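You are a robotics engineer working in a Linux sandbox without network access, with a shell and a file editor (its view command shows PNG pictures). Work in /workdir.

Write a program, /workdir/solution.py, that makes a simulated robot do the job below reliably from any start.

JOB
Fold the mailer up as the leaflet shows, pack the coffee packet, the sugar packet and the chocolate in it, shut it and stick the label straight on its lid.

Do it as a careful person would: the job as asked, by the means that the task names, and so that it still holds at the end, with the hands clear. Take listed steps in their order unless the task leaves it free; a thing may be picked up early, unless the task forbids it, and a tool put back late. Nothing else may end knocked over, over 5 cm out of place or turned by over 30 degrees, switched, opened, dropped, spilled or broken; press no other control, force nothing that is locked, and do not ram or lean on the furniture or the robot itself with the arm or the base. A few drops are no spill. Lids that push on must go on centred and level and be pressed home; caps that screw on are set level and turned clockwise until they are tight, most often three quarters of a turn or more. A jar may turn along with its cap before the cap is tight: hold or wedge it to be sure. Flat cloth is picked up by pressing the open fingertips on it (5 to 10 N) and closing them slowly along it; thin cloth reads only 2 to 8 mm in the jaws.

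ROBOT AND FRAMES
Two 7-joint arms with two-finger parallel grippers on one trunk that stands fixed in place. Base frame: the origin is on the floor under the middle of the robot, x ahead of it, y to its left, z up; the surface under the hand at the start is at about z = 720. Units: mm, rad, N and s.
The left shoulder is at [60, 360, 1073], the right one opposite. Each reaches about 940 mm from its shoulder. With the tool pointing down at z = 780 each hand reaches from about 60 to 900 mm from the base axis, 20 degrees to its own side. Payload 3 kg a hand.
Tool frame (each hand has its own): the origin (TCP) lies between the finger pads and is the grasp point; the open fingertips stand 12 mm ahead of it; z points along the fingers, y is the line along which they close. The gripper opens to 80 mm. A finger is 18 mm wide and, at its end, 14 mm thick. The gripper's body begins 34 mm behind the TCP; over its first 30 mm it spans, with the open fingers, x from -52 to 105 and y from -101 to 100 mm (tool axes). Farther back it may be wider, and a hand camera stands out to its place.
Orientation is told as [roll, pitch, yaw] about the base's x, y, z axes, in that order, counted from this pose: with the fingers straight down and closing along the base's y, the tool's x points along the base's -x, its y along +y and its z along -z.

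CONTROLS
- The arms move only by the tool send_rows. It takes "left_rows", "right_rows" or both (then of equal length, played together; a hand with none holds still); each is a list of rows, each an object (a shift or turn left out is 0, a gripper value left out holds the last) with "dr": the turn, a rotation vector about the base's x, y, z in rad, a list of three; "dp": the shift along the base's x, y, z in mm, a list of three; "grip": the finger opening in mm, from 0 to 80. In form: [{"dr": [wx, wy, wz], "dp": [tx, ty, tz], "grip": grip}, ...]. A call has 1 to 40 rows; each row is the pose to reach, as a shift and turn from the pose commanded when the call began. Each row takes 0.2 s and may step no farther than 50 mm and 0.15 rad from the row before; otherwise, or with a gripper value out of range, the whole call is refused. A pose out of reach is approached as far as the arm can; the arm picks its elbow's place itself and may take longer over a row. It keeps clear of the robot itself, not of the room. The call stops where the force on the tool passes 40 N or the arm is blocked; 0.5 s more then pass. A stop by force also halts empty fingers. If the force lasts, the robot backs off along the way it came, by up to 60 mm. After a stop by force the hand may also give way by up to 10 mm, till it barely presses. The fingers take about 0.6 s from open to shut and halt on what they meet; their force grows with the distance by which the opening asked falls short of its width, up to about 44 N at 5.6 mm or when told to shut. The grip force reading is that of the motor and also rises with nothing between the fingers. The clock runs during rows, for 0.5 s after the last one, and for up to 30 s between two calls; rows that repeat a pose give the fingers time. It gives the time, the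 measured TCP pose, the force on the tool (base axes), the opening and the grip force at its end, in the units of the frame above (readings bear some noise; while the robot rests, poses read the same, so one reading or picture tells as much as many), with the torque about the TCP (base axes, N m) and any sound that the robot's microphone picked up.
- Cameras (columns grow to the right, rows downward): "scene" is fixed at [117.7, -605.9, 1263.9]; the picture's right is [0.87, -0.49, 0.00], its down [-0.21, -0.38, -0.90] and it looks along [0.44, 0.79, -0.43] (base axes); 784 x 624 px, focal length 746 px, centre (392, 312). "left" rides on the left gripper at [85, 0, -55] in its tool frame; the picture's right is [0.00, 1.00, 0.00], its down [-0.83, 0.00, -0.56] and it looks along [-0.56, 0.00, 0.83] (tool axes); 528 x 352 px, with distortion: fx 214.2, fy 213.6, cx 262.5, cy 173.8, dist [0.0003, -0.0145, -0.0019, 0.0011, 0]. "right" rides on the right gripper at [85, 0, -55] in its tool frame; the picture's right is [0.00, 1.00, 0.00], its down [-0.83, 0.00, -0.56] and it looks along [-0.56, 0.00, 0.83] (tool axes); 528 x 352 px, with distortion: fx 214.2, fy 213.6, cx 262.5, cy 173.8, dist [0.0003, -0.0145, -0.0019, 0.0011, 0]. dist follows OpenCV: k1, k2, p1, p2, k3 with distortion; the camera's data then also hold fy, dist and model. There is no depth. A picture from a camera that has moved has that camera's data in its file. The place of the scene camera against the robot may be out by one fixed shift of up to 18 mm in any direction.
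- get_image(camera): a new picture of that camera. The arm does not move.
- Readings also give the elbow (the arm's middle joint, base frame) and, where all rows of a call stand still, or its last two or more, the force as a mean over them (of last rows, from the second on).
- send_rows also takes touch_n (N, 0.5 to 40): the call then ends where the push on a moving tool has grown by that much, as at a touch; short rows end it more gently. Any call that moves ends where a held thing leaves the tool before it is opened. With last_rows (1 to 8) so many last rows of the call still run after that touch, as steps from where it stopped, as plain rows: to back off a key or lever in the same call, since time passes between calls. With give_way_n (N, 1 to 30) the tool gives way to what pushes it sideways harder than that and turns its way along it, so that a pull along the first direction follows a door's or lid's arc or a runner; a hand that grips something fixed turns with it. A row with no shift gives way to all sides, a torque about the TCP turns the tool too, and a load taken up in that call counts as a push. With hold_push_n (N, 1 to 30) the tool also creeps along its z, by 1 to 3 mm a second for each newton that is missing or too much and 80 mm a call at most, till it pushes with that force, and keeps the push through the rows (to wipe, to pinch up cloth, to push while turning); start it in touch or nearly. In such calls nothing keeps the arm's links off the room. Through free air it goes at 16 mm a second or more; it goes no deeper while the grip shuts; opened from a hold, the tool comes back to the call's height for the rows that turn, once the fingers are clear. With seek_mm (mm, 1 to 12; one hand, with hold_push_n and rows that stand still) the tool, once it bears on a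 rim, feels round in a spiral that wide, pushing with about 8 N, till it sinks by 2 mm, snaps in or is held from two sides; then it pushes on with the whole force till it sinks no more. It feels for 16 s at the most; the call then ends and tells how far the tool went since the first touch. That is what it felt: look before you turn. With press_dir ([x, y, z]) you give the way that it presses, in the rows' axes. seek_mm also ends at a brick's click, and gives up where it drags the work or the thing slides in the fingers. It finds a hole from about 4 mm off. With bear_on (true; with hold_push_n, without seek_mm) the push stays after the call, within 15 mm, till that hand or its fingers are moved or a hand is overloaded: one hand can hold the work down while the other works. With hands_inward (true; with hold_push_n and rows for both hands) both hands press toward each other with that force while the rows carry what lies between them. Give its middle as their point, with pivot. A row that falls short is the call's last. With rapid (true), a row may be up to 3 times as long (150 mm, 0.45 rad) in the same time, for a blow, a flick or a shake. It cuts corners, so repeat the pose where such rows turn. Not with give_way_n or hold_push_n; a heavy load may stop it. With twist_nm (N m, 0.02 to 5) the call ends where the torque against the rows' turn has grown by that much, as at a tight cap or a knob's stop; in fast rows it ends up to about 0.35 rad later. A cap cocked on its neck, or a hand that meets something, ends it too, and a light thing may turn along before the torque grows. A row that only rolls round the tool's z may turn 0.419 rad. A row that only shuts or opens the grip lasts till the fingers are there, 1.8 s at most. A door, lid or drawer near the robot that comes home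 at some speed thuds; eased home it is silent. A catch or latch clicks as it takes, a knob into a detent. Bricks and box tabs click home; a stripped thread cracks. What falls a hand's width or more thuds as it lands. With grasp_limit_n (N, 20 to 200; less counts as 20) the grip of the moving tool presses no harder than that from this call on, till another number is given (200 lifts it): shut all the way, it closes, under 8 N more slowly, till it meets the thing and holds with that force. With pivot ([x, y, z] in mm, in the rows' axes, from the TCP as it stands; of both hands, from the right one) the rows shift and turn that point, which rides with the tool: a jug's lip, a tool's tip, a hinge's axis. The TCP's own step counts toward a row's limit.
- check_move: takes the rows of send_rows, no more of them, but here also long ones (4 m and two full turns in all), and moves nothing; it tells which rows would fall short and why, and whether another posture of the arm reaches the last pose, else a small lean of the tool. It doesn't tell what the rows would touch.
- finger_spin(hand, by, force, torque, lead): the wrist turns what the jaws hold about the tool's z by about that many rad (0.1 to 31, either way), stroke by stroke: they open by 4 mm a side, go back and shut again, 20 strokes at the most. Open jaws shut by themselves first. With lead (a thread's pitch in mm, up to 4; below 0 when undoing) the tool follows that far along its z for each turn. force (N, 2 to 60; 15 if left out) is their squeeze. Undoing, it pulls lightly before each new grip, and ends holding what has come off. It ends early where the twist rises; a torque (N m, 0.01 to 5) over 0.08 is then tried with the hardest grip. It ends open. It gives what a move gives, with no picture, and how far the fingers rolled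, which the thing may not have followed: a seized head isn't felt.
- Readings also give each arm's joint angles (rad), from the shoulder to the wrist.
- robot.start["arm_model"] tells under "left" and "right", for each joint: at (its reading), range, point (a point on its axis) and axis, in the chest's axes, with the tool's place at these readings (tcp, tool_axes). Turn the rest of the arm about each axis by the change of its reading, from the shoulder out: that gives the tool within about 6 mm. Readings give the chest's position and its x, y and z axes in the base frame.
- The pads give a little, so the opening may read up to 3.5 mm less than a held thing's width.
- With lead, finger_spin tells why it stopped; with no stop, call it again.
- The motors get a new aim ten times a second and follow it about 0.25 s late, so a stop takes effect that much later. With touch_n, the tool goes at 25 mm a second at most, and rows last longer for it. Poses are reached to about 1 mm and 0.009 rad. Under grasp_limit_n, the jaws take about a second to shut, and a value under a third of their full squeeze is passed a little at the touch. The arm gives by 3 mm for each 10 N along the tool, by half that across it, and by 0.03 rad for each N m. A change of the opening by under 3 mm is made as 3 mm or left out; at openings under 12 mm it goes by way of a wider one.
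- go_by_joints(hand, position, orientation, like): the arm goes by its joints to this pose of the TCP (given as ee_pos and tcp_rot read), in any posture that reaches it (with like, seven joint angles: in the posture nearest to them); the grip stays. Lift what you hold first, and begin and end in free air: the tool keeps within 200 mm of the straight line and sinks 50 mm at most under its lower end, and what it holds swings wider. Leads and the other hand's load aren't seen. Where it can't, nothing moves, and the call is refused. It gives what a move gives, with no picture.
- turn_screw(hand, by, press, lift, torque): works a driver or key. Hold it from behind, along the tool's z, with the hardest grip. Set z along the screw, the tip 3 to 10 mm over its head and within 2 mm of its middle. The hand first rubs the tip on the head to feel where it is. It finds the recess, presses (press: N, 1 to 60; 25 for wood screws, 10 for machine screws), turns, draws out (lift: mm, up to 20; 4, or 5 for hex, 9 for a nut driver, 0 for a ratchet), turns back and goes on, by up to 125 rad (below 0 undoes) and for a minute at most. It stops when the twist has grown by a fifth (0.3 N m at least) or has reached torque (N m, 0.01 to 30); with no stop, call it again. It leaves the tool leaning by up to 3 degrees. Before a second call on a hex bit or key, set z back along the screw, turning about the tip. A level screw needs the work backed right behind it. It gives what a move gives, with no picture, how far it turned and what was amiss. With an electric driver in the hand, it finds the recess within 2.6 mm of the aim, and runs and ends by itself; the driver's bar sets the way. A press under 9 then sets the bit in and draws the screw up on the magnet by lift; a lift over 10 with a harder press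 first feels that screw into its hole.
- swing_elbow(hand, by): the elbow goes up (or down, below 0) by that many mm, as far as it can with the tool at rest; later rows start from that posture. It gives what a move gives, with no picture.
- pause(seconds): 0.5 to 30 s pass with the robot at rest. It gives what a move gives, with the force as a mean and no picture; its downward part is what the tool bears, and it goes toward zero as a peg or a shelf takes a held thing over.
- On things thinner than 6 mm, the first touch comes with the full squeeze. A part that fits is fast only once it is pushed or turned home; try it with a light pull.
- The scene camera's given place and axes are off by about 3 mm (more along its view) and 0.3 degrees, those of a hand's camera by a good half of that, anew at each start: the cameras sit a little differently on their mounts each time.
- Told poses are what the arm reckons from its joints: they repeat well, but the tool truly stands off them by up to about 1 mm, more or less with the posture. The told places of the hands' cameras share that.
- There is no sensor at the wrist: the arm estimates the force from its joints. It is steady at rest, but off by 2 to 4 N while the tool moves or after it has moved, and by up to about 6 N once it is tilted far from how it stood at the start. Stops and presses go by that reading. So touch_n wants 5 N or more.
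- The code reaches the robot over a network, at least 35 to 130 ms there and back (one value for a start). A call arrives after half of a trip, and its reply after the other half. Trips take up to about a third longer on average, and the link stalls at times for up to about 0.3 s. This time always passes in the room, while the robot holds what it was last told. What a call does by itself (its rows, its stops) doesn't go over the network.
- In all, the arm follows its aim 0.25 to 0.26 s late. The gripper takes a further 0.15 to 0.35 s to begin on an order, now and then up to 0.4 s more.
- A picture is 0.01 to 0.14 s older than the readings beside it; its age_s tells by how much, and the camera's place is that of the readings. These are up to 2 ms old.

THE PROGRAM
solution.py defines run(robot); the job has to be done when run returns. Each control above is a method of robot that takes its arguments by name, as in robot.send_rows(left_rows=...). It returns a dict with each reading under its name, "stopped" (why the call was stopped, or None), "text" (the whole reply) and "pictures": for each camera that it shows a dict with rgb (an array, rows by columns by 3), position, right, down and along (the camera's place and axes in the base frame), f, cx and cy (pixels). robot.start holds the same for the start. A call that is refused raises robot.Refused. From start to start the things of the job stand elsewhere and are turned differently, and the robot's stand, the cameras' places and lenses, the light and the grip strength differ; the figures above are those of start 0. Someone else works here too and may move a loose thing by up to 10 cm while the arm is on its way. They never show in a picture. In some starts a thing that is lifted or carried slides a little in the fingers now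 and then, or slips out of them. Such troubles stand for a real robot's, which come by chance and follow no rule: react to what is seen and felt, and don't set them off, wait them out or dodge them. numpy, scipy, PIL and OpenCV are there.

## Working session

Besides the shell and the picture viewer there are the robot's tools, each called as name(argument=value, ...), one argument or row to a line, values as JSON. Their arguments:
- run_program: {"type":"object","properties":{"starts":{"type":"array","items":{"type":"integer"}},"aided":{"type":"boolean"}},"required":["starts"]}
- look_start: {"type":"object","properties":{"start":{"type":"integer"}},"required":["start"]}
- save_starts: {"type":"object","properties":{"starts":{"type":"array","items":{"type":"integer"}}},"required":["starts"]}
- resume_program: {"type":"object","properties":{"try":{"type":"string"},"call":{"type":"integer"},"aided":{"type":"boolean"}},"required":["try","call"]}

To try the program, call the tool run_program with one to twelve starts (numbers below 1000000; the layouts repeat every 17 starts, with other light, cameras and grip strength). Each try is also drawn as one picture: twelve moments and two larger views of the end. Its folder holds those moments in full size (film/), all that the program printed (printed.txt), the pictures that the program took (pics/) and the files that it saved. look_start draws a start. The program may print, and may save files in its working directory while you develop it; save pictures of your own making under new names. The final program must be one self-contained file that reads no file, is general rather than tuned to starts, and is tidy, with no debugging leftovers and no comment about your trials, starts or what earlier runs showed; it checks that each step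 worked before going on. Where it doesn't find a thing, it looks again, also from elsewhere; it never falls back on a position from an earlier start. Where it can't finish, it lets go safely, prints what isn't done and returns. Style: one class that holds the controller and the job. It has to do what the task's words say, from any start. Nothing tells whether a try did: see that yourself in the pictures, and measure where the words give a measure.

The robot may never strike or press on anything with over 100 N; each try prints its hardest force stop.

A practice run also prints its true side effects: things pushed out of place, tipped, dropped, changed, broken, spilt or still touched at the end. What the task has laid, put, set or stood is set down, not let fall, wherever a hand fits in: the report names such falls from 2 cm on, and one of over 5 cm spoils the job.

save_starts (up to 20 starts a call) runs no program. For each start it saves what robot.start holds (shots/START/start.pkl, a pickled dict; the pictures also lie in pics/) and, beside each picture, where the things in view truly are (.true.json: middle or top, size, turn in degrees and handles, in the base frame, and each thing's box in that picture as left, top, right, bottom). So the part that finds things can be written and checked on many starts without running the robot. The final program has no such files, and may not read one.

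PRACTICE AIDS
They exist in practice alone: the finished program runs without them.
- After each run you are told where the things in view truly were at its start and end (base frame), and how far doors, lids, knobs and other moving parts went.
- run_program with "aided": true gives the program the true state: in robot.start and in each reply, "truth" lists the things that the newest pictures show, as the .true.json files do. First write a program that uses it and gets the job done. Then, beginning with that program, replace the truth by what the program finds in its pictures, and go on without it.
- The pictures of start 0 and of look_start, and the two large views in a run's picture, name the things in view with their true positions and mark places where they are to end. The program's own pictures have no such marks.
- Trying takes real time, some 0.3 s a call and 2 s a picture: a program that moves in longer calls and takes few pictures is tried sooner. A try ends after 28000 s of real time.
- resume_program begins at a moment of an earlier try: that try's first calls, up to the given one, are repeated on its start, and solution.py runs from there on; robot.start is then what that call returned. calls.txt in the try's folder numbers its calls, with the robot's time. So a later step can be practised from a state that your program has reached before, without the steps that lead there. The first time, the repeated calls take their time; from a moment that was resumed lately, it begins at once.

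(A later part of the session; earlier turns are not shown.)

```bash
cd /workdir/fin; cat b_see.py c_ctl.py
```

```text
# ---------------------------------------------------------------- pictures

def project(picture, points):
    """Pixel coordinates of base-frame points."""
    axes = np.transpose([picture['right'], picture['down'], picture['along']])
    x, y, depth = np.moveaxis((points - picture['position']) @ axes, -1, 0)
    x, y = x / np.maximum(depth, 1e-3), y / np.maximum(depth, 1e-3)
    k1, k2, p1, p2, k3 = picture['dist']
    r2 = np.minimum(x * x + y * y, 3)
    radial = 1 + r2 * (k1 + r2 * (k2 + r2 * k3))
    return np.stack([picture['f'] * (x * radial + 2 * p1 * x * y + p2 * (r2 + 2 * x * x)) + picture['cx'],
                     picture['fy'] * (y * radial + 2 * p2 * x * y + p1 * (r2 + 2 * y * y)) + picture['cy']], -1)


def remounted(picture, error):
    """The picture with its camera shifted along and turned about its own axes."""
    axes = np.transpose([picture['right'], picture['down'], picture['along']])
    right, down, along = (axes @ turn(error[3:])).T
    return {**picture, 'position': picture['position'] + axes @ error[:3], 'right': right, 'down': down, 'along': along}


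def sample(image, pixels):
    """Values of an image at a 2-D array of pixel coordinates; zero outside of it."""
    return cv2.remap(image, np.clip(pixels, -9, 9999).astype(np.float32), None, cv2.INTER_LINEAR)


def slopes(image, blur):
    """Gradients, scaled so that they tell the height of a step."""
    smooth = cv2.GaussianBlur(image, (0, 0), blur) * np.hypot(blur, 1) * 2.5
    return np.stack(np.gradient(smooth, axis=(1, 0)), -1)


def prepared(picture):
    """A hand camera's picture with its colours, edges and the part that the open fingers leave clear."""
    logs = np.log(picture['rgb'].astype(np.float32) + 10)
    v, u = np.indices(logs.shape[:2])
    across, down = np.abs(u - picture['cx']) / picture['f'], (v - picture['cy']) / picture['fy']
    clear = np.where(across > 0.3, down < 0.22, down < 0.62)
    clear[:3] = clear[:, :3] = clear[:, -3:] = False
    warmth = cv2.GaussianBlur(logs[..., 1] - logs[..., 2], (0, 0), 1)
    edges = {blur: np.dstack([slopes(logs[..., 0] - logs[..., 2], blur), slopes(logs.mean(2), blur)]).astype(np.float32)
             for blur in (1, 3)}
    return {**picture, 'logs': logs, 'clear': clear.astype(np.float32), 'edges': edges,
            'brown': np.clip((warmth - 0.08) / 0.1, 0, 1) * clear.astype(np.float32)}


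def top_view(picture, image, xs, ys, height=0):
    """An image of that picture as it lies on a level over the table, a row for each x."""
    grid = np.stack(np.meshgrid(xs, ys, [TABLE + height], indexing='ij'), -1)[:, :, 0]
    return sample(image, project(picture, grid))


# ---------------------------------------------------------------- seeing the table and the things on it

def rises(profiles, length=6):
    """By how much values grow at each place along the rows."""
    return cv2.filter2D(profiles, -1, np.repeat([[-1.0, 1.0]], length, 1) / length, borderType=cv2.BORDER_REPLICATE)


def front_edge(pictures):
    """x at which the floor's colour gives way to that of the wood."""
    xs, ys, steps = np.arange(150.0, 460), np.arange(-380.0, 381, 10), []
    for picture in pictures:
        warmth = top_view(picture, picture['logs'][..., 1] - picture['logs'][..., 2], xs, ys).T
        clear = cv2.erode(top_view(picture, picture['clear'], xs, ys).T, np.ones((1, 15)))
        steps.append(np.clip(rises(warmth), 0, 0.5) * (clear > 0.99))
    return xs[np.argmax(np.vstack(steps).sum(0))] - 0.5


def right_end(picture, beyond):
    """y of the dark gap that parts the table from the higher counter on its right."""
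    xs, ys = np.arange(400.0, 700, 10), np.arange(beyond, beyond - 300, -2.0)
    light = top_view(picture, picture['logs'].mean(2), xs, ys)
    falls = -np.median(rises(light), 0)
    return ys[np.argmax(falls > 0.6 * min(1, falls.max()))]


def likeness(picture, name):
    """0 to 1 for each pixel: how much it has the colour of that thing."""
    red, green, blue = np.moveaxis(picture['logs'], -1, 0)
    redness, warmth = red - green, green - blue
    return np.clip({'coffee packet': (redness - warmth) / 0.4, 'sugar packet': (warmth - 1.3 * np.abs(redness)) / 0.4,
                    'chocolate': (0.05 - redness) / 0.25, 'label': (np.exp(blue) - 110) / 90}[name], 0, 1)


def search_block(picture, name, size, level):
    """The place on a level where a rectangle of the thing's size and colour stands out most."""
    xs, ys = np.arange(250.0, 950, 3), np.arange(-650.0, 750, 3)
    image = top_view(picture, likeness(picture, name) * picture['clear'], xs, ys, level + size[2])
    offsets = np.stack(np.meshgrid(*[np.arange(-84, 85, 3)] * 2, indexing='ij'), -1)
    best = -np.inf, None
    for yaw in range(0, 180, 6):
        beyond = np.max(np.abs(offsets @ turn(yaw * Z)[:2, :2]) - np.divide(size[:2], 2), -1)
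        inside, around = beyond < 0, (beyond > 3) & (beyond < 16)
        scores = cv2.filter2D(image, -1, inside / inside.sum() - 1.5 * around / around.sum())
        i, j = np.unravel_index(np.argmax(scores), scores.shape)
        best = max(best, (scores[i, j], (xs[i], ys[j], yaw)))
    return np.array(best[1])


def fit_block(picture, name, size, level):
    """How clearly (0 to 1) a flat block that lies on a level shows, the middle of its top, and its yaw."""
    image = likeness(picture, name)
    rim, outward = along_outline(np.array([(-1, -1), (1, -1), (1, 1), (-1, 1)]) * size[:2] / 2, 3)

    def contrast(place, blur):
        frame = on_table(place)
        points, normals = placed(rim + level * Z, frame), outward @ frame[0].T
        points[:, 2] += size[2] * (np.sum(normals * (picture['position'] - points), 1) < 0)
        pixels = project(picture, points + np.multiply.outer(np.linspace(-blur, blur, 6), normals))
        values = sample(image, pixels)
        return np.mean((values[:3] - values[3:]).mean(0) * sample(picture['clear'], pixels).min(0))
    place = search_block(picture, name, size, level)
    for blur in (8, 3):
        simplex = place + np.vstack([np.zeros(3), np.eye(3)]) * blur / 2
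        place = minimize(lambda trial: -contrast(trial, blur), place, method='Nelder-Mead',
                         options={'initial_simplex': simplex, 'xatol': 0.05}).x
    return contrast(place, 3), np.array([*place[:2], TABLE + level + size[2]]), place[2]


# ---------------------------------------------------------------- seeing the mailer

def blank_raster():
    """The flat blank at a pixel a millimetre, each panel drawn with its number."""
    raster = np.zeros((800, 800), np.uint8)
    for number, (*_, outline) in enumerate(PANELS.values(), 1):
        cv2.fillPoly(raster, [np.round(outline + 400).astype(np.int32)], number)
    return raster


RASTER = blank_raster()
OUTLINES = {name: along_outline(outline, 7) for name, (*_, outline) in PANELS.items()}
PANEL_OF_POINT = np.concatenate([[name] * len(points) for name, (points, _) in OUTLINES.items()])


def mailer_edges(place, shape):
    """Base-frame points on the panels' outlines, with their outward directions and their panels' normals."""
    axes, origin = on_table(place)
    parts = [(placed(OUTLINES[name][0], frame), OUTLINES[name][1] @ frame[0].T, np.tile(frame[0][:, 2], (len(OUTLINES[name][0]), 1)))
             for name, frame in panel_frames(shape).items()]
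    points, outward, normals = (np.vstack(part) @ axes.T for part in zip(*parts))
    return points + origin, outward, normals


def edges_in_view(picture, place, shape):
    """Pixels of the outline points, their outward directions there, and how well each can be seen."""
    points, outward, normals = mailer_edges(place, shape)
    axes, origin = on_table(place)
    eye, beside = (picture['position'] - origin) @ axes, (points + 4 * outward - origin) @ axes
    weights = np.minimum(1, np.abs(np.sum(normals * (points - picture['position']), 1)) / 60)
    for number, (turned, shift) in enumerate(panel_frames(shape).values(), 1):
        start, ends = (eye - shift) @ turned, (beside - shift) @ turned
        reached = ends[:, 2] * np.sign(start[2]) < 1.5
        hits = start + (ends - start) * (start[2] / np.where(reached, start[2] - ends[:, 2] + 1e-9, 1))[:, None]
        u, v = np.clip(hits[:, :2] + 400.5, 0, 799).astype(int).T
        weights[reached & (RASTER[v, u] == number)] = 0
    pixels = project(picture, points)
    along = project(picture, points + np.cross(normals, outward)) - pixels
    across = along[:, ::-1] * (1, -1) / (np.linalg.norm(along, axis=1, keepdims=True) + 1e-9)
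    across *= np.sign(np.sum(across * (project(picture, points + outward) - pixels), 1, keepdims=True))
    thickness = project(picture, points + 1.5 * normals) - pixels
    pixels += thickness * np.sign(np.sum(thickness * across, 1, keepdims=True))
    return pixels, across, weights * np.minimum(1, 2 * np.linalg.norm(along, axis=1)) * sample(picture['clear'], pixels[None])[0]


def edge_strength(picture, pixels, across, blur):
    """0 to 1: how much the picture looks like the rim of card, which is paler in colour than the table."""
    steps = sample(picture['edges'][blur], pixels)
    colour, light = np.sum(steps[..., :2] * across, -1), np.sum(steps[..., 2:] * across, -1)
    strength = np.tanh(np.hypot(np.maximum(colour, 0) / 0.3, light / 0.7))
    return strength * sample(picture['brown'], pixels - (1.5 + blur) * across)


def agreement(pictures, place, shape, blur=1, slack=(-1, 0, 1)):
    """Edge strength at each outline point and the points' weights, a row for each picture."""
    strengths, weights = [], []
    for picture in pictures:
        pixels, across, weight = edges_in_view(picture, place, shape)
        strengths.append(edge_strength(picture, pixels + np.multiply.outer(slack, across), across, blur).max(0))
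        weights.append(weight)
    return np.array(strengths), np.array(weights)


def search_places(pictures, place, shape, reach, swing):
    """The place within `reach` mm and `swing` degrees whose outline meets most edges."""
    shifts = box_points([(-reach, reach)] * 2, 5)
    shifts = np.c_[shifts, np.zeros(len(shifts))]
    best = -np.inf, place
    for yaw in np.arange(-swing, swing + 1, 2):
        turned, scores = place + (0, 0, yaw), 0
        points = mailer_edges(turned, shape)[0]
        for picture in pictures:
            _, across, weights = edges_in_view(picture, turned, shape)
            seen = np.flatnonzero(weights > 0.3)[::2]
            if len(seen):
                scores += edge_strength(picture, project(picture, points[seen] + shifts[:, None]), across[seen], 3) @ weights[seen]
        if np.max(scores) > best[0]:
            best = np.max(scores), turned + shifts[np.argmax(scores)]
    return best[1]


def scan_crease(pictures, place, shape, name, expected, spread):
    """The angle of a crease, within `spread` of the expected one, that explains most edges."""
    def score(angle):
        strengths, weights = agreement(pictures, place, {**shape, name: angle}, slack=(-2, -1, 0, 1, 2))
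        return np.sum((strengths - 0.3) * weights) - 2 * ((angle - expected) / spread) ** 2
    return max(np.linspace(expected - spread, expected + spread, 2 * int(spread / 2) + 1), key=score)


def refine(scene, values, expected, spreads):
    """Adjust values, within their spreads of the expected ones, to pull the outline onto the nearest edges.

    `scene` turns the values into pictures, a place and a shape."""
    offsets = np.arange(-8, 8.1, 0.5)[:, None]

    def outline(values):
        pictures, place, shape = scene(values)
        points = mailer_edges(place, shape)[0]
        return np.array([project(picture, points) for picture in pictures])
    for reach in (4, 3, 3, 2, 2, 1.5, 1.5, 1.2, 1.2):
        pictures, place, shape = scene(values)
        motion = (np.array([outline(values + 0.01 * nudge) for nudge in np.eye(len(values))]) - outline(values)) / 0.01
        matrix, pull = np.diag(4 / spreads ** 2), 4 * (expected - values) / spreads ** 2
        for k, picture in enumerate(pictures):
            pixels, across, weights = edges_in_view(picture, place, shape)
            profile = edge_strength(picture, pixels + offsets[..., None] * across, across, 1)
            peaks = (profile >= np.roll(profile, 1, 0)) & (profile > np.roll(profile, -1, 0))
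            votes = peaks * profile ** 2 * np.exp(-(offsets / reach) ** 2 / 2)
            trust = 0.3 * weights * votes.sum(0) / (votes.sum(0) + 0.1)
            effects = np.sum(motion[:, k] * across, -1)
            matrix += effects * trust @ effects.T
            pull += effects * trust @ (np.sum(votes * offsets, 0) / (votes.sum(0) + 1e-9))
        values = values + np.linalg.solve(matrix, pull)
    return values


def mounting_errors(pictures, place):
    """How each hand's camera sits off its nominal place, from several pictures of the flat blank."""
    def errors(values):
        return dict(zip(HANDS, values[3:].reshape(2, 6)))

    def scene(values):
        return [remounted(picture, errors(values)[hand]) for hand, picture in pictures], values[:3], {}
    expected = np.r_[place, np.zeros(12)]
    return errors(refine(scene, expected, expected, np.r_[20, 20, 5, np.repeat([2, 0.25, 2, 0.25], 3)]))


def fit_mailer(pictures, place, shape, guess, reach, swing):
    """Score, share of the visible outline that is met, place and shape of the best fit to the pictures."""
    expected = np.r_[place, [value for value, _ in guess.values()]]
    spreads = np.r_[reach, reach, swing, [spread for _, spread in guess.values()]]
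    shape = {**shape, **dict(zip(guess, expected[3:]))}

    def scene(values):
        return pictures, values[:3], {**shape, **dict(zip(guess, values[3:]))}
    for limits in ((reach, swing), (5, 0)):
        place = search_places(pictures, place, shape, *limits)
        for name in guess:
            shape[name] = scan_crease(pictures, place, shape, name, *guess[name])
        _, place, shape = scene(refine(scene, np.r_[place, [shape[name] for name in guess]], expected, spreads))
    strengths, weights = agreement(pictures, place, shape)
    return np.sum((strengths - 0.3) * weights), np.sum((strengths > 0.35) * weights) / (np.sum(weights) + 20), place, shape


# ---------------------------------------------------------------- arm motion

def lean_and_yaw(axes, hand):
    """Split tool axes into a lean from upright and a yaw within the reach of that wrist."""
    pivot = np.cross(-Z, axes[:, 2])
    size = np.linalg.norm(pivot)
    lean = pivot / max(size, 1e-9) * np.degrees(np.arctan2(size, -axes[2, 2]))
    level = turn(-lean) @ axes @ DOWN
    middle = 85 if hand == 'right' else -55
    return np.array([*lean, middle + wrapped(np.degrees(np.arctan2(level[1, 0], level[0, 0])) - middle)])


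def rows_between(hand, start, end, step):
    """Poses from one base-frame pose to the next, each within a row's reach of the last."""
    first, last = lean_and_yaw(start[1], hand), lean_and_yaw(end[1], hand)
    count = max(1, int(np.ceil(np.linalg.norm(end[0] - start[0]) / step)))
    while True:
        shares = np.linspace(0, 1, count + 1)[:, None]
        angles = np.radians(first + (last - first) * shares)
        turns = Rotation.from_rotvec(angles[:, :3]) * Rotation.from_rotvec(angles[:, 3:] * Z)
        if (turns[1:] * turns[:-1].inv()).magnitude().max() <= 0.147:
            positions = start[0] + (end[0] - start[0]) * shares
            return [(p, axes, end[2]) for p, axes in zip(positions, turns.as_matrix() @ DOWN)][1:]
        count += 1


def arm_chain(model, joints):
    """Tool position and axes, and each joint's point and axis, from the chest."""
    axes, origin, points, directions = np.eye(3), np.zeros(3), [], []
    for point, axis, angle in zip(model['point'], model['axis'], joints - np.array(model['at'])):
        points.append(axes @ point + origin)
        directions.append(axes @ unit(axis))
        step = Rotation.from_rotvec(directions[-1] * angle).as_matrix()
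        axes, origin = step @ axes, step @ (origin - points[-1]) + points[-1]
    return axes @ model['tcp'] + origin, axes @ np.transpose(model['tool_axes']), np.array(points), np.array(directions)


def posture(model, hand, position, axes, now, elbow_out=110):
    """Joint angles for a tool pose (from the chest) with the elbow up and a little outward."""
    low, high = np.transpose(model['range'])
    found = []
    for wrist in (-2.5, -0.8, 1.0):
        joints = np.array([0.2, 0.1, 0.2, 2.4, 0, 0.8, wrist])
        for _ in range(60):
            tcp, tool, points, directions = arm_chain(model, joints)
            outward = -SIDE[hand] * unit(np.cross(Z, position - 200 * axes[:, 2] - points[0]))
            error = np.r_[(position - tcp) / 300, Rotation.from_matrix(axes @ tool.T).as_rotvec(),
                          (elbow_out - (points[3] - points[0]) @ outward) / 300]
            jacobian = np.r_[np.cross(directions, tcp - points).T / 300, directions.T,
                             [np.cross(directions, points[3] - points) @ outward / 300 * (np.arange(7) < 3)]]
            step = jacobian.T @ np.linalg.solve(jacobian @ jacobian.T + 1e-3 * np.eye(7), error)
            joints = np.clip(joints + step * min(1, 0.3 / (np.abs(step).max() + 1e-9)), low + 0.05, high - 0.05)
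        strain = 0.3 * abs(joints[4]) + max(0, -joints[5]) + 0.05 * abs(joints[6] + 0.8)
        found.append((20 * np.linalg.norm(error) + strain, joints.tolist()))
    joints = np.array(min(found)[1])
    twin = np.r_[wrapped(joints[0] + np.pi, 2 * np.pi), -joints[1], wrapped(joints[2] + np.pi, 2 * np.pi), joints[3:]]
    return min(joints, twin, key=lambda q: np.abs(q - now).sum() + 6 * np.maximum(np.abs(q[[0, 2]]) - 1.6, 0).sum())


def blocks_in_the_way(things, table_end):
    """name -> (place, size) of the blocks that stand for what is on and beside the table."""
    label, yaw = things['label'][0], wrapped(things['label'][1] + 90, 180) - 90
    row = unit((things['chocolate'][0] - things['coffee packet'][0]) * (1, 1, 0))
    board = np.mean([things[name][0] for name in PACKETS], 0) + 7 * row
    bearing = np.degrees(np.arctan2(row[1], row[0]))
    return {'counter': ((600, table_end - 500, 0), (1200, 1000, 90)),
            'feeder': ((*(label + turn(yaw * Z) @ (14 * Y))[:2], yaw), (120, 145, FEEDER + 1)),
            'board': ((*board[:2], bearing), (270, 150, BOARD)),
            'rim of the board': ((*(board + 132 * row)[:2], bearing), (10, 150, 30)),
            **{name: ((*things[name][0][:2], things[name][1]), np.add(SIZES[name], (6, 6, BOARD))) for name in PACKETS}}


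def distances(points, place, size):
    """How far base-frame points are from a block that stands on the table; negative inside it."""
    axes, origin = on_table(place)
    beyond = np.abs((points - origin) @ axes) - np.multiply(size, (0.5, 0.5, 1))
    return np.linalg.norm(np.maximum(beyond, 0), axis=1) + np.minimum(beyond.max(1), 0)


def footprint(shape, **poses):
    """What a mailer of this shape and the hands in these poses take up near the table, and where the wrists are."""
    poses = [(hand, mirrored(pose, hand)) for hand in poses for pose in poses[hand]]
    points = np.vstack([outline_points(shape)] + [hand_points(pose, 35) for _, pose in poses])
    return points[points[:, 2] < 110], [(hand, backed(pose, WRIST)[0]) for hand, pose in poses]


def clearance(work, place, obstacles):
    """The least room that a footprint has at a place: to blocks on the table, and to the shoulders."""
    points, wrists = work
    frame = on_table(place)
    gaps = [np.linalg.norm(placed(wrist, frame) - SHOULDERS[hand]) - CRAMPED for hand, wrist in wrists]
    return min(gaps + [distances(placed(points, frame), *block).min() for block in obstacles.values()])
```

```bash
cd /workdir/fin; cat z_dev.py mk.py fake.py; cat /workdir/dev/ed.py; cat /workdir/dev/x2.py; cat /workdir/dev/v3.py
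```

```text
# ================================================================ development harness
import pickle, base64, traceback
np.set_printoptions(suppress=True, linewidth=220, precision=1)
TN = {n: 'mailer ' + {'front': 'front wall', 'back': 'back wall', 'tuck': 'tuck flap'}.get(n, n.replace('wing', 'lid wing')) for n in PANELS if n != 'base'}
MID = {'front': ((0, -69), (0, -105.2)), 'back': ((0, 69), (0, 105.6)), 'lid': ((0, 142), (0, 209.4)), 'tuck': ((0, 276.6), (0, 309.8))}
for _h, _s in SIDE.items():
    for _n, _p, _c in (('front ear', (105, -106.3), None), ('back ear', (105, 106.3), None), ('wing', (96.7, 207.8), None), ('outer wall', (108.3, 0), (145, 0)), ('wall top', (181.2, 0), (184.8, 0)), ('inner wall', (188.1, 0), (224.1, 0))):
        MID[_h + ' ' + _n] = ((_s * _p[0], _p[1]), _c and (_s * _c[0], _c[1]))
def fit_truth(T, place, shape):
    from scipy.optimize import least_squares
    seen = {k: T[n]['now'] for k, n in TN.items() if n in T}
    free = [k for k in ['base', 'lift', 'back', 'lid', 'front'] + [h + n for h in HANDS for n in (' outer wall', ' wall top')] if k not in seen]
    if place is None: place = np.array([450., 0, -90])
    if len(seen) < 2: return None, seen, seen, 0
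    x0 = np.r_[place, 0, [shape.get(k, 0) for k in free]]
    def res(x):
        F = panel_frames({**seen, **dict(zip(free, x[4:]))}); G = on_table(x[:3]); Rr = turn(x[3] * Y); r = []
        def w(p, f): return placed(placed((*p, 0), f) @ Rr.T, G)
        if 'mailer' in T: r += list(w((0, 0), F['base']) - T['mailer']['centre'] - 0.3 * Z)
        for k in seen:
            t = T[TN[k]]; r += list(w(MID[k][0], F[k]) - t['pivot'] - 0.3 * Z)
            if MID[k][1]: r += list(w(MID[k][1], F[k]) - t['centre'] - 0.3 * Z)
            r += list(60 * (G[0] @ Rr @ F[k][0] @ np.cross(PANELS[k][2], Z) - t['axis']))
        return np.r_[r, (x - x0) * 0.003]
    f = least_squares(res, x0, max_nfev=40); sd = np.sqrt(np.diag(np.linalg.inv(f.jac.T @ f.jac)))
    known = {**seen, **{k: v for k, v, e in zip(free, f.x[4:], sd[4:]) if e < 2.5}}
    return f.x[:3], known, known, f.x[3]
SKIP = ('send', 'travel', 'move', 'approach', 'grip', 'wait', 'travel_both', 'withdraw', 'release', 'press', 'bear', 'seize'); STRICT = False
def short(n): return ''.join(w[0] for w in n.split()).upper() if ' ' in n else n
class Counting:
    def __init__(s, robot, calls, pics): s.r = robot; s.calls = calls; s.pics = pics; s.Refused = robot.Refused; s.start = robot.start
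    def __getattr__(s, k):
        f = getattr(s.r, k)
        def g(**kw):
            out = f(**kw); s.calls += 1; return out
        return g
class Dev(MailerJob):
    KEEP = ('aim', 'loaded', 'place', 'shape', 'edge', 'obstacles', 'arms', 'true_shape', 'mounting', 'holder', 'carrier')
    def __init__(s, robot, saved=None):
        super().__init__(Counting(robot, saved['calls'] if saved else 0, 0)); s.true_shape = {}; s.log = []; s.marks = {}; s.first = 0; s.tag = ''; s.T = {}; s.P = {}
        s.aided = 'truth' in robot.start; s.out = open('dev.txt', 'w')
        if saved:
            s.__dict__.update(saved['state']); s.first = saved['step']
            if isinstance(s.obstacles, list): s.obstacles = dict(zip(['counter', 'feeder', 'board', 'rim of the board', *PACKETS], s.obstacles))
    def say(s, *a, loud=False):
        print(*a, file=s.out, flush=True)
        if loud: print(*a)
    def shot(s, c):
        r = s.robot.get_image(camera=c); p = r['pictures'][c]
        if c != 'scene': s.P[c] = {**{k: v for k, v in p.items() if k != 'rgb'}, 'call': s.robot.calls, 'png': cv2.imencode('.png', p['rgb'])[1].tobytes()}
        for t in r.get('truth', ()): s.T[t['name']] = t
        return p
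    def see(s, tag, *names, cams=('scene',)):
        s.T = {}; s.P = {}
        for c in cams: cv2.imwrite('see_%s_%s.png' % (tag, c), s.shot(c)['rgb'][:, :, ::-1])
        place, seen, _, roll = fit_truth(s.T, s.place, {**s.true_shape, **s.shape}); s.true_shape.update(seen)
        s.say(' see', tag, 'c%d' % s.robot.calls, place, 'roll%.0f' % roll, *['%s=%.0f' % (short(k), seen[k]) for k in names if k in seen], *[np.round(s.state[h + '_contact_force']).astype(int) for h in HANDS], loud=True)
    def picture(s, h): return remounted(prepared(s.shot(h)), s.mounting[h])
    def record(s, kind, **kw):
        s.log.append(dict(kind=kind, tag=s.tag, poses={h: s.pose(h) for h in HANDS}, mounting=s.mounting, pics=s.P, T=s.T, call=s.robot.calls, **kw))
    def match(s, guesses, hands):
        guess = {k: v for g in guesses for k, v in g.items()}
        s.T = {}; s.P = {}; prior = s.place.copy(), dict(s.shape); name = next(f.name for f in traceback.extract_stack()[-2::-1] if f.name != 'look'); pics = None
        try: pics = super().match(guesses, hands); return pics
        finally:
            place, seen, roll = None, {}, 0
            if s.aided:
                s.shot('scene'); place, seen, _, roll = fit_truth(s.T, s.place, {**s.true_shape, **s.shape}); s.true_shape.update(seen)
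            s.record('look', name=name, holder=s.holder, hands=list(s.P), guess=guess, guesses=guesses, place=prior[0], shape=prior[1], got=(s.place.copy(), dict(s.shape)), true_place=place, true_shape=dict(s.true_shape), seen=seen, roll=roll)
            st, w = agreement(pics, s.place, s.shape) if pics else (np.zeros(1), np.zeros(1)); q = np.sum((st > 0.35) * w) / (w.sum() + 20)
            err = s.place - place if place is not None else np.zeros(3); d = {k: s.shape[k] - seen.get(k, s.shape[k]) for k in guess}
            bad = np.any(np.abs(err) > (4, 4.5, 1.5)) or any(abs(v) > 9 for v in d.values()) or q < 0.55
            s.say(' %s c%d' % (name[:14], s.robot.calls), s.place.round().astype(int), 'e%s' % err if s.aided else '', 'q%.2f' % q,
                  ' '.join('%s=%.0f' % (short(k), s.shape[k]) + ('(%.0f)' % seen[k] if abs(d[k]) > 2.5 else '') for k in guess if guess[k][1] > 10 or abs(d[k]) > 2.5), loud=bad)
    def find(s, name):
        s.T = {}; s.P = {}; m, yaw = super().find(name); s.record('thing', name=name, got=(m, yaw)); t = s.T.get(name)
        err = np.r_[m - t['centre'] - SIZES[name][2] / 2 * Z, wrapped(yaw - t['yaw'], 180)] if t else np.zeros(4)
        s.say(' find', name, m, 'e%s' % err, loud=np.abs(err).max() > 12); return m, yaw
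    def label_on_lid(s):
        r = super().label_on_lid(); s.say(' label', r and np.array(r)); return r
    def survey(s):
        super().survey(); s.say(' edge', s.edge, 'end', s.obstacles['counter'][0][1] + 500, 'mount', *s.mounting.values())
    def attempt(s, step, check, *a):
        def loud_step(*a):
            try: step(*a)
            except RuntimeError as e:
                s.say('  TROUBLE c%d' % s.robot.calls, str(e)[:110], [(f.name, f.lineno) for f in traceback.extract_tb(e.__traceback__) if f.name not in SKIP][1:], loud=True)
                if STRICT: raise KeyError(str(e))
                raise
        def loud_check(*a):
            r = check(*a)
            if not r:
                s.say('  CHECK c%d' % s.robot.calls, check.__name__, a, loud=True)
                if STRICT: raise KeyError('check')
            return r
        super().attempt(loud_step, loud_check, *a)
    def send(s, paths, resume=2, **kw):
        if resume < 2: s.say("   RESUME c%d" % s.robot.calls, s.state["stopped"][:70], loud=True)
        for h, path in paths.items():
            prev = s.aim[h][0]; g = s.width(h)
            for p, R, gg in path:
                g = g if gg is None else gg; P = hand_points((p, R, g), 300); z = P[:, 2] - TABLE
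                if z[:40].min() < 2 or (z[40:].min() < 2 and np.linalg.norm(p - prev) > 3.3 and not kw and h not in s.loaded and p[2] < prev[2]): raise RuntimeError('GUARD %s %s %.1f' % (h, p, z.min()))
                prev = p
        for h, path in paths.items():
            if abs(lean_and_yaw(path[-1][1], h)[3] - lean_and_yaw(s.aim[h][1], h)[3]) > 200: print('   SPIN', h)
        from scipy.spatial import cKDTree
        n = max(map(len, paths.values())); gap = 99
        for k in range(n):
            q = [opened(paths[h][min(k, len(paths[h]) - 1)] if h in paths else s.aim[h], s.width(h)) for h in HANDS]
            if np.linalg.norm(q[0][0] - q[1][0]) < 420: gap = min(gap, cKDTree(hand_points(q[0], 12)).query(hand_points(q[1], 12), distance_upper_bound=30)[0].min())
        where = '%s:%d' % next((f.name, f.lineno) for f in traceback.extract_stack()[::-1] if f.name not in SKIP)
        if gap < 12: s.say('   HANDGAP %.0f' % gap, where, loud=gap < 4)
        try: super().send(paths, resume, **kw)
        finally:
            s.log.append(dict(kind='move', where=where, call=s.robot.calls, hands=list(paths), place=None if s.place is None else s.place.copy(), **{k: v for k, v in s.state.items() if k not in ('pictures', 'truth', 'arm_model')}))
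            for l in s.state['text'].split('\n'):
                if 'heard' in l: s.say('  ', l[:60], where, loud='click' not in l)
                if 'leant' in l: s.say('   LEANT c%d' % s.robot.calls, l[4:16], l[-5:], where, loud=True)
                if 'out of reach' in l: s.say('   SHORT', l[:5], l[l.find('can:') + 4:][:110], where, loud=True)
    def go(s, last=99):
        try:
            for k, (_, method, *a) in enumerate(s.steps()):
                if s.first <= k <= last:
                    s.marks[k] = dict(step=k, calls=s.robot.calls, state=pickle.loads(pickle.dumps({a: getattr(s, a) for a in s.KEEP})))
                    s.tag = k; s.say('#%d c%d' % (k, s.robot.calls)); method(*a)
            s.marks[min(last, k) + 1] = dict(step=min(last, k) + 1, calls=s.robot.calls, state={a: getattr(s, a) for a in s.KEEP}); s.say('DONE', loud=True)
        except (RuntimeError, KeyError, s.robot.Refused) as e:
            s.say('FAIL #%s' % s.tag, str(e)[:150], [(f.name, f.lineno) for f in traceback.extract_tb(e.__traceback__) if f.name not in SKIP][1:], loud=True)
            s.T = {}; s.P = {}; [s.shot(c) for c in ('left', 'right', 'scene')]; s.record('fail')
            if not STRICT: s.let_go()
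        finally:
            pickle.dump(s.log, open('log.pkl', 'wb')); pickle.dump(s.marks, open('marks.pkl', 'wb'))
#!/usr/bin/env python3
"""mk.py [last=N] [from=RUN:STEP] [x=extra.py]  builds the development solution.py"""
import sys,glob,pickle,base64,ast
o=dict(a.split('=') for a in sys.argv[1:])
src=''.join(open(f).read() for f in sorted(glob.glob('/workdir/fin/[a-y]_*.py')))
if 'final' in o:
    src+='\n\ndef run(robot):\n    MailerJob(robot).run()\n'
else:
    src+=open('/workdir/fin/z_dev.py').read(); saved='None'
    if 'from' in o:
        r,k=o['from'].split(':'); r,n=(r.split('s')+['*'])[:2]; d=glob.glob('/workdir/runs/%03d_start%s'%(int(r),n))[0]
        m=pickle.load(open(glob.glob(d+'/**/marks.pkl',recursive=True)[0],'rb'))[int(k)]
        saved='pickle.loads(base64.b64decode(%r))'%base64.b64encode(pickle.dumps(m)); print('resume',d.split('/')[-1],'call',m['calls'])
    if 'strict' in o: src+='STRICT = True\n'
    if 'x' in o: src+=open(o['x']).read()
    src+='\ndef run(robot):\n    Dev(robot, %s).go(%s)\n'%(saved,o.get('last',99))
ast.parse(src); open('/workdir/solution.py','w').write(src)
# offline dry run with a fake robot: catches plain errors and prints clearance warnings
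import sys,pickle,time; sys.path.insert(0,'/workdir/dev'); import cam
exec(open('/workdir/solution.py').read())
EDGE={0:291,1:339,2:342,3:339,4:239,5:339,6:237,7:339,8:340,9:290,10:342,11:310,12:289,13:295,14:275,15:242,16:240}
END={0:-436,10:-489,15:-489,7:-635,4:-639}
class Fake:
    class Refused(Exception): pass
    def __init__(s,n):
        s.n=n; s.start=cam.start(n); s.st=dict(s.start); s.T=cam.truth(n); s.rows=0
    def send_rows(s,left_rows=None,right_rows=None,**kw):
        st=dict(s.st); st['stopped']=None; st['text']=''
        for h,rows in (('left',left_rows),('right',right_rows)):
            if rows:
                assert len(rows)<=40; p=np.zeros(3); r=Rotation.identity()
                for row in rows:
                    assert np.linalg.norm(row['dp']-p)<=50; q=Rotation.from_rotvec(row['dr']); assert (q*r.inv()).magnitude()<=0.15; p=np.array(row['dp']); r=q
                    if 'grip' in row: assert 0<=row['grip']<=80,row; st[h+'_gripper_width']=row['grip']
                st[h+'_ee_pos']=st[h+'_ee_pos']+p; st[h+'_tcp_rot']=(r*Rotation.from_euler('xyz',st[h+'_tcp_rot'])).as_euler('xyz'); n=len(rows)
        st['time']+=0.2*n+0.6; s.st=st; return st
    def go_by_joints(s,**kw): return s.st
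class Dry(Dev):
    def match(s,guesses,hands):
        guess=guesses[0]
        s.shape.update({k:v[0] for k,v in guess.items()}); name=next(f.name for f in traceback.extract_stack()[-2::-1] if f.name!='look')
        for k in guess:
            for key,v in {'lid_is_raised':{'back':46},'back_wall_stands':{'back':88},'flap_is_up':{'outer wall':46},'wing_is_back':{'wing':-52},'ears_are_folded':{'ear':86},'ear_is_folded':{'ear':86},'back_wall_is_square':{'back':86},'side_wall_is_locked':{'outer wall':90},'wing_is_in':{'wing':87},'tuck_is_bent':{'tuck':66},'lid_is_shut':{'lid':91}}.get(name,{}).items():
                if k.endswith(key): s.shape[k]=v
        if name=='raise_back_wall': s.notes.append('bw%s'%s.place.round().astype(int).tolist())
        if name=='get_under_wing': s.notes.append('rock%s'%s.place.round().astype(int).tolist()); s.shape['back']=28
        if name=='back_wall_stands': s.place=s.place-(18,0,0)
        return [1]
    def find(s,name): t=s.robot.r.T[name]; return np.array(t['centre'])+SIZES[name][2]/2*Z,t['yaw']
    def survey(s):
        T=s.robot.r.T; n=s.robot.r.n; s.edge=EDGE[n]; s.place=np.array([*T['mailer']['centre'][:2],T['mailer']['yaw']])
        things={k:s.find(k) for k in SIZES}; s.obstacles=blocks_in_the_way(things,END.get(n,things['label'][0][1]-190))
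        s.travel_both(**{h:[s.outlook(h)] for h in HANDS})
    def bear(s,h,f): s.loaded.add(h)
    def seize(s,h,*a,**k): s.grip(h,3)
    def width(s,h): return max(3,super().width(h))
    def shot(s,c): return s.robot.start['pictures'][c]
    def is_packed(s,n): super().is_packed(n); return True
    def label_on_lid(s): return 19,0,0
    def hold(s,h,work,*a):
        super().hold(h,work,*a); s.notes.append('%s%s:%.0f'%(h[0],s.place.round().astype(int).tolist(),clearance(work,s.place,s.obstacles)))
    def send(s,paths,resume=2,**kw):
        where='%s:%d'%next((f.name,f.lineno) for f in traceback.extract_stack()[::-1] if f.name not in SKIP)
        for h,path in paths.items():
            d=min(np.linalg.norm(backed(p,207)[0]-SHOULDERS[h]) for p in path)
            if d<305: s.warn[where+h[0]+' W']=min(round(d),s.warn.get(where+h[0]+' W',999))
            P=np.vstack([hand_points(opened(p,s.width(h) if p[2] is None else p[2]),30) for p in path])-TABLE*Z
            obs={n:o for k,(n,o) in enumerate(s.obstacles.items()) if not (k>=2 and s.tag in (6,7,8)) and not (k==1 and s.tag==10)}
            if obs:
                c=clearance((P,[]),(0,0,0),obs)
                if c<8: s.warn[where+h[0]+' C']=min(round(c),s.warn.get(where+h[0]+' C',999))
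        MailerJob.send(s,paths,**kw) if FAST else super().send(paths,**kw)
import os; os.chdir('/tmp'); FAST=len(sys.argv)>2
for n in sys.argv[1:]:
    t=time.time(); D=Dry(Fake(int(n))); D.warn={}; D.notes=[]; D.go(int(os.environ.get('LAST',99))); print(n,'%.0fs'%(time.time()-t),round(D.state['time']),D.robot.calls,*D.notes,'\n   ',D.warn)
def sub(f,a,b,n=1):
    f='/workdir/fin/'+f; s=open(f).read(); assert s.count(a)>=1,(f,a); assert n==0 or s.count(a)==n,(f,a,s.count(a)); open(f,'w').write(s.replace(a,b))
def meth(name,new,f='d_job.py',ind='    '):
    import re,textwrap
    if ind and new.strip() and not new.lstrip('\n').startswith(ind): new=textwrap.indent(new,ind)
    f='/workdir/fin/'+f; s=open(f).read(); i=s.index('\n'+ind+'def %s('%name)+1
    m=re.search(r'\n\n+(?=%s(def |# ---|@)|[^\s])'%ind if ind else r'\n\n\n(?=\S)',s[i:]); j=i+m.start() if m else len(s)-1
    open(f,'w').write(s[:i]+new.strip('\n')+s[j:] if new.strip() else s[:i]+s[j:].lstrip('\n'))
def exp(self):
    N=('back','lid','tuck','right outer wall','right wall top','right inner wall','right back ear','base'); hand='right'
    self.place=np.array(PLACE); self.aim={h:self.pose(h) for h in HANDS}; self.aim['left']=opened(shifted(self.aim['left'],0,0,-4),0)
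    self.loaded={'left'}; self.holder='left'
    def see(t,c=('scene','left')):
        self.see(t,*N,cams=c); print('      w %.1f z %.1f clicks %d'%(self.width(hand),self.pose(hand)[0][2]-720,self.clicks))
    for name in ('pinch_side_wall','straddle_side_wall'):
        def f(*a,name=name,g=getattr(self,name),**k): g(*a,**k); see(name)
        setattr(self,name,f)
    def check(): print(self.side_wall_is_locked(hand),{short(k):round(self.shape[k]) for k in N})
    self.back_off(hand); check()
    self.move(hand, shifted(behind_tuck(70), 200, 0, 50), behind_tuck(70))
    for top in (88,91,94,97):
        self.move(hand, *sweep(behind_tuck, 72, top, 4), *[behind_tuck(top)] * 2); see('push%d'%top,('scene','right'))
        self.move(hand, *sweep(behind_tuck, top, 72, 6)); see('rest',('scene','right'))
    self.withdraw(hand, shifted(behind_tuck(72), 0, 0, 50), shifted(behind_tuck(72), 220, -80, 50)); check()
    self.roll_side_wall(hand); check()
Dev.steps=lambda s:[('x',lambda:None)]*4+[('x',lambda:exp(s))]
PLACE=[431.9,134.14,-93.92]
exec(open('/workdir/dev/data.py').read())
ims=[]
for e in looks(86,95):
    if e['name']=='lid_is_shut':
        pics=[remounted(prepared(picture(e['pics'][h])),e['mounting'][h]) for h in HANDS]
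        sh={**e['got'][1]}; pl=e['true_place']
        sc=[]
        for l in range(78,95,2):
            st,w=agreement(pics,pl,{**sh,'lid':l}); sc.append(round(float(np.sum((st-0.3)*w))))
        print(e['id'],(e['got'][0]-pl).round(1),round(sh['lid'],1),e['true_shape']['lid'],{short(k):round(v) for k,v in e['seen'].items()},sc)
        if e['id'].startswith('095s3') and not ims:
            for p in pics:
                px,ac,w=edges_in_view(p,pl,{**sh,'lid':91}); im=cv2.resize(p['rgb'],None,fx=5,fy=5,interpolation=cv2.INTER_CUBIC); raw=im.copy()
                for q,ww in zip(px,w):
                    if ww>0.1: cv2.circle(im,tuple(((q+.5)*5).astype(int)),2,(0,255,0),-1)
                c=(px[w>0.1].mean(0)*5).astype(int); ims+=[i[c[1]-300:c[1]+300,c[0]-350:c[0]+350] for i in (raw,im)]
tile(ims,2)
```

```bash
cd /workdir/runs; ls | tail -20; for s in 12 14 15; do echo == $s; grep -n -A3 -B3 -E "TROUBLE|CHECK" 095_start$s/dev.txt 2>/dev/null | cut -c1-230 | tail -60; done; cat /workdir/dev/moves.py
```

```text
094_start5
094_start6
095_start0
095_start1
095_start12
095_start14
095_start15
095_start16
095_start3
095_start4
095_start5
095_start6
096_start0
097_start0
098_start0
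099_start0
100_start0
101_start0
102_start0
103_start0
== 12
31- flap_is_up c252 [452 167 -94] e[ 0.4  1.3 -0.3] q0.70 ROW=49 back=69
32- back_wall_is_s c258 [451 167 -94] e[-0.9  1.3 -0.1] q0.77 back=84
33-   HANDGAP 9 roll_side_wall:1243
34:  TROUBLE c264 stopped in row 31 (right hand): the held thing left the tool; the commanded pose is now the measured one [('roll_side_wall', 1243)]
35- side_wall_is_l c270 [450 165 -94] e[-1.5 -0.6  0.3] q0.50 ROW=51
36:  CHECK c270 side_wall_is_locked ('right',)
37-   HANDGAP 11 roll_side_wall:1243
38:  TROUBLE c276 stopped in row 16 (right hand): the force on the tool passed its limit at 40 N (the readings are from after th [('roll_side_wall', 1243)]
39- side_wall_is_l c281 [452 164 -94] e[ 0.7 -1.1  0.5] q0.47 ROW=104
40- prepare c300 [472  51 -90] e[ 0.1 -0.8  0.5] q0.67 back=78 LFE=83(86)
41- flap_is_up c314 [474  51 -91] e[ 0.1 -0.8  0.2] q0.66 LOW=49(46) back=70 LFE=84(87)
--
54- find sugar packet [514.4 546.3 746. ] e[ 0.4 -0.7  0.   0.3]
55- find sugar packet [513.7 547.2 746. ] e[-0.3  0.2  0.   0.2]
56-   heard: thud pack:1302
57:  TROUBLE c400 stopped in row 6 (left hand): the held thing left the tool; the commanded pose is now the measured one [('pack', 1302)]
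58:  CHECK c407 is_packed ('sugar packet',)
59- find sugar packet [487.7 435.7 738. ] e[-1.3  0.7 -4.  -1.2]
60- find sugar packet [489.6 433.8 738. ] e[ 0.6 -1.2 -4.  -1.5]
61- pack c421 [472   4 -90] e[ 1.1  2.  -0.1] q0.60 
--
65- pack c440 [472   5 -90] e[ 1.5  3.1 -0.2] q0.65 
66-#9 c447
67- shut c453 [470   3 -90] e[-0.   1.1  0. ] q0.74 
68:  TROUBLE c459 the jaws missed the side wall [('fold_wing', 1321), ('steady', 1047)]
69- wing_is_in c467 [476   5 -90] e[-0.7  1.1 -0.2] q0.72 LW=-54
70:  CHECK c467 wing_is_in ('left',)
71:  TROUBLE c473 the jaws missed the side wall [('fold_wing', 1321), ('steady', 1047)]
72- wing_is_in c481 [477   7 -90] e[-1.1  1.6 -0.2] q0.75 LW=-54
73:  CHECK c481 wing_is_in ('left',)
74:  TROUBLE c487 the jaws missed the side wall [('fold_wing', 1321), ('steady', 1047)]
75- wing_is_in c495 [478   9 -90] e[-0.9  1.2 -0.2] q0.76 LW=-54
76:  CHECK c495 wing_is_in ('left',)
77-FAIL #9 the jaws missed the side wall [('shut', 1381), ('attempt', 1574), ('attempt', 871)]
== 14
55- find chocolate [676.4 305.8 745. ] e[ 0.4 -1.2  0.5 -0. ]
56- pack c427 [469   0 -90] e[-1.9  1.5 -0.4] q0.85 
57-   heard: thud pack:1304
58:  TROUBLE c428 stopped in row 3 (left hand): the held thing left the tool; the commanded pose is now the measured one [('pack', 1304)]
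59:  CHECK c435 is_packed ('chocolate',)
60- find chocolate [460.2 253.3 737. ] e[-0.8 -1.7  0.5 -1.4]
61- find chocolate [457.5 254.4 737. ] e[-3.5 -0.6  0.5 -1.4]
62- pack c447 [469   0 -90] e[-1.7  1.1 -0.4] q0.87 
63-#9 c454
64- shut c460 [470  -1 -91] e[-1.5 -0.2 -0.5] q0.87 
65- wing_is_in c477 [471  -2 -91] e[-1.1 -2.2 -0.3] q0.86 LW=72
66:  CHECK c477 wing_is_in ('left',)
67- wing_is_in c486 [472  -2 -91] e[-1.5 -1.8 -0.2] q0.85 LW=83(81)
68-   HANDGAP 7 steady:1046
69-   HANDGAP 6 steady:1046
== 15
11- get_under_wing c62 [326  83 -90] e[ 1.4 -1.7 -0. ] q0.75 
12-   RESUME c63 stopped in row 19 (right hand): the force on the tool passed its limit
13- contact [128.6 222.5]
14:  TROUBLE c68 stopped in row 7 (right hand): the force on the tool passed its limit at 40 N (the readings are from after the [('raise_back_wall', 1110), ('start_back_crease', 1557), ('start_back_crease', 1100), ('slide', 830)]
15- back_wall_stan c80 [339  88 -85] e[-0.6  0.9 -0.2] q0.91 back=41
16:  CHECK c80 back_wall_stands ()
17- raise_back_wal c101 [335  89 -82] e[-0.6  0.1 -0.1] q0.84 back=136
18- raise_back_wal c109 [325  90 -78] e[-0.8 -0.1 -0.1] q0.89 back=132
19- back_wall_stan c127 [326  90 -77] e[-0.4  1.3 -0.2] q0.90 back=86
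--
44-#6 c361
45- find coffee packet [450.9 453.1 748. ] e[-1.1 -0.9  0.   0.3]
46- find coffee packet [451.3 454.9 748. ] e[-0.7  0.9  0.  -0.2]
47:  TROUBLE c374 stopped in row 11 (left hand): the held thing left the tool; the commanded pose is now the measured one [('pack', 1302)]
48:  CHECK c382 is_packed ('coffee packet',)
49- find coffee packet [440.  324.2 740. ] e[15.  -1.8  0.  -0.4]
50- find coffee packet [423.3 325.4 740. ] e[-1.7 -0.6  0.  -0.6]
51- find coffee packet [424.2 325.3 740. ] e[-0.8 -0.7  0.  -0.8]
52-   heard: thud pack:1302
53:  TROUBLE c394 stopped in row 2 (left hand): the held thing left the tool; the commanded pose is now the measured one [('pack', 1302)]
54:  CHECK c402 is_packed ('coffee packet',)
55- find coffee packet [456.8 316.9 740. ] e[-2.2 -0.1  0.   0. ]
56- find coffee packet [457.7 316.6 740. ] e[-1.3 -0.4  0.  -0.3]
57- pack c413 [468   0 -90] e[-1.6  2.   0.1] q0.80 
58-#7 c420
59- find sugar packet [539.1 453.3 746. ] e[-0.9 -0.7  0.   0.7]
60- find sugar packet [539.3 455.6 746. ] e[-0.7  1.6  0.   0.3]
61:  TROUBLE c429 stopped in row 3 (left hand): the held thing left the tool; the commanded pose is now the measured one [('pack', 1299)]
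62:  CHECK c437 is_packed ('sugar packet',)
63- find sugar packet [539.2 462.  746. ] e[-0.8 -1.   0.   0.1]
64- find sugar packet [540.  463.9 746. ] e[ 0.   0.9  0.  -0.4]
65-   heard: thud pack:1302
66:  TROUBLE c449 stopped in row 3 (left hand): the held thing left the tool; the commanded pose is now the measured one [('pack', 1302)]
67:  CHECK c457 is_packed ('sugar packet',)
68- find sugar packet [538.  448.5 746. ] e[-1.  -0.5  0.  -0.2]
69- find sugar packet [537.8 450.9 746. ] e[-1.2  1.9  0.  -0.4]
70- pack c471 [468  -1 -90] e[-1.7  1.8  0.1] q0.77 
--
86-   HANDGAP 6 fold_tuck:1341
87- tuck_is_bent c554 [469  -3 -90] e[-0.3 -0.1  0.1] q0.86 tuck=65 lid=-0
88- lid_is_shut c565 [456  -2 -90] e[-2.2  0.6 -0.1] q0.80 lid=86(91)
89:  CHECK c565 lid_is_shut ()
90- lid_is_shut c573 [456  -3 -90] e[-1.8  0.2 -0.3] q0.79 lid=86(91)
91:  CHECK c573 lid_is_shut ()
92- lid_is_shut c581 [456  -2 -90] e[-2.1  0.5 -0.2] q0.81 lid=86(91)
93:  CHECK c581 lid_is_shut ()
94-FAIL #9 it did not stay as it should [('shut', 1383), ('attempt', 1574), ('attempt', 871)]
import pickle,numpy as np,sys,glob
np.set_printoptions(suppress=True,precision=2,linewidth=220)
L=pickle.load(open(glob.glob('/workdir/runs/%03d_*%s/log.pkl'%(int(sys.argv[1].split(':')[0]),(sys.argv[1].split(':')+[''])[1]))[0],'rb'))
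a,b=int(sys.argv[2]),int(sys.argv[3]); mode=sys.argv[4] if len(sys.argv)>4 else 'q'
for e in L:
    if e['kind']=='move' and a<=e['call']<=b:
        o=''
        for h in e['hands']:
            if mode=='q': o+=' %s %s q%s'%(h[0],np.array(e[h+'_ee_pos']).round().astype(int),np.array(e[h+'_joint angles']).round(1))
            else: o+=' %s %s F%s w%.0f'%(h[0],np.array(e[h+'_ee_pos']).round().astype(int),np.array(e[h+'_contact_force']).round().astype(int),e[h+'_gripper_width'])
        print(e['call'],e['where'][:12]+e['where'][e['where'].index(':'):],o,(e['stopped'] or '')[:20])
```

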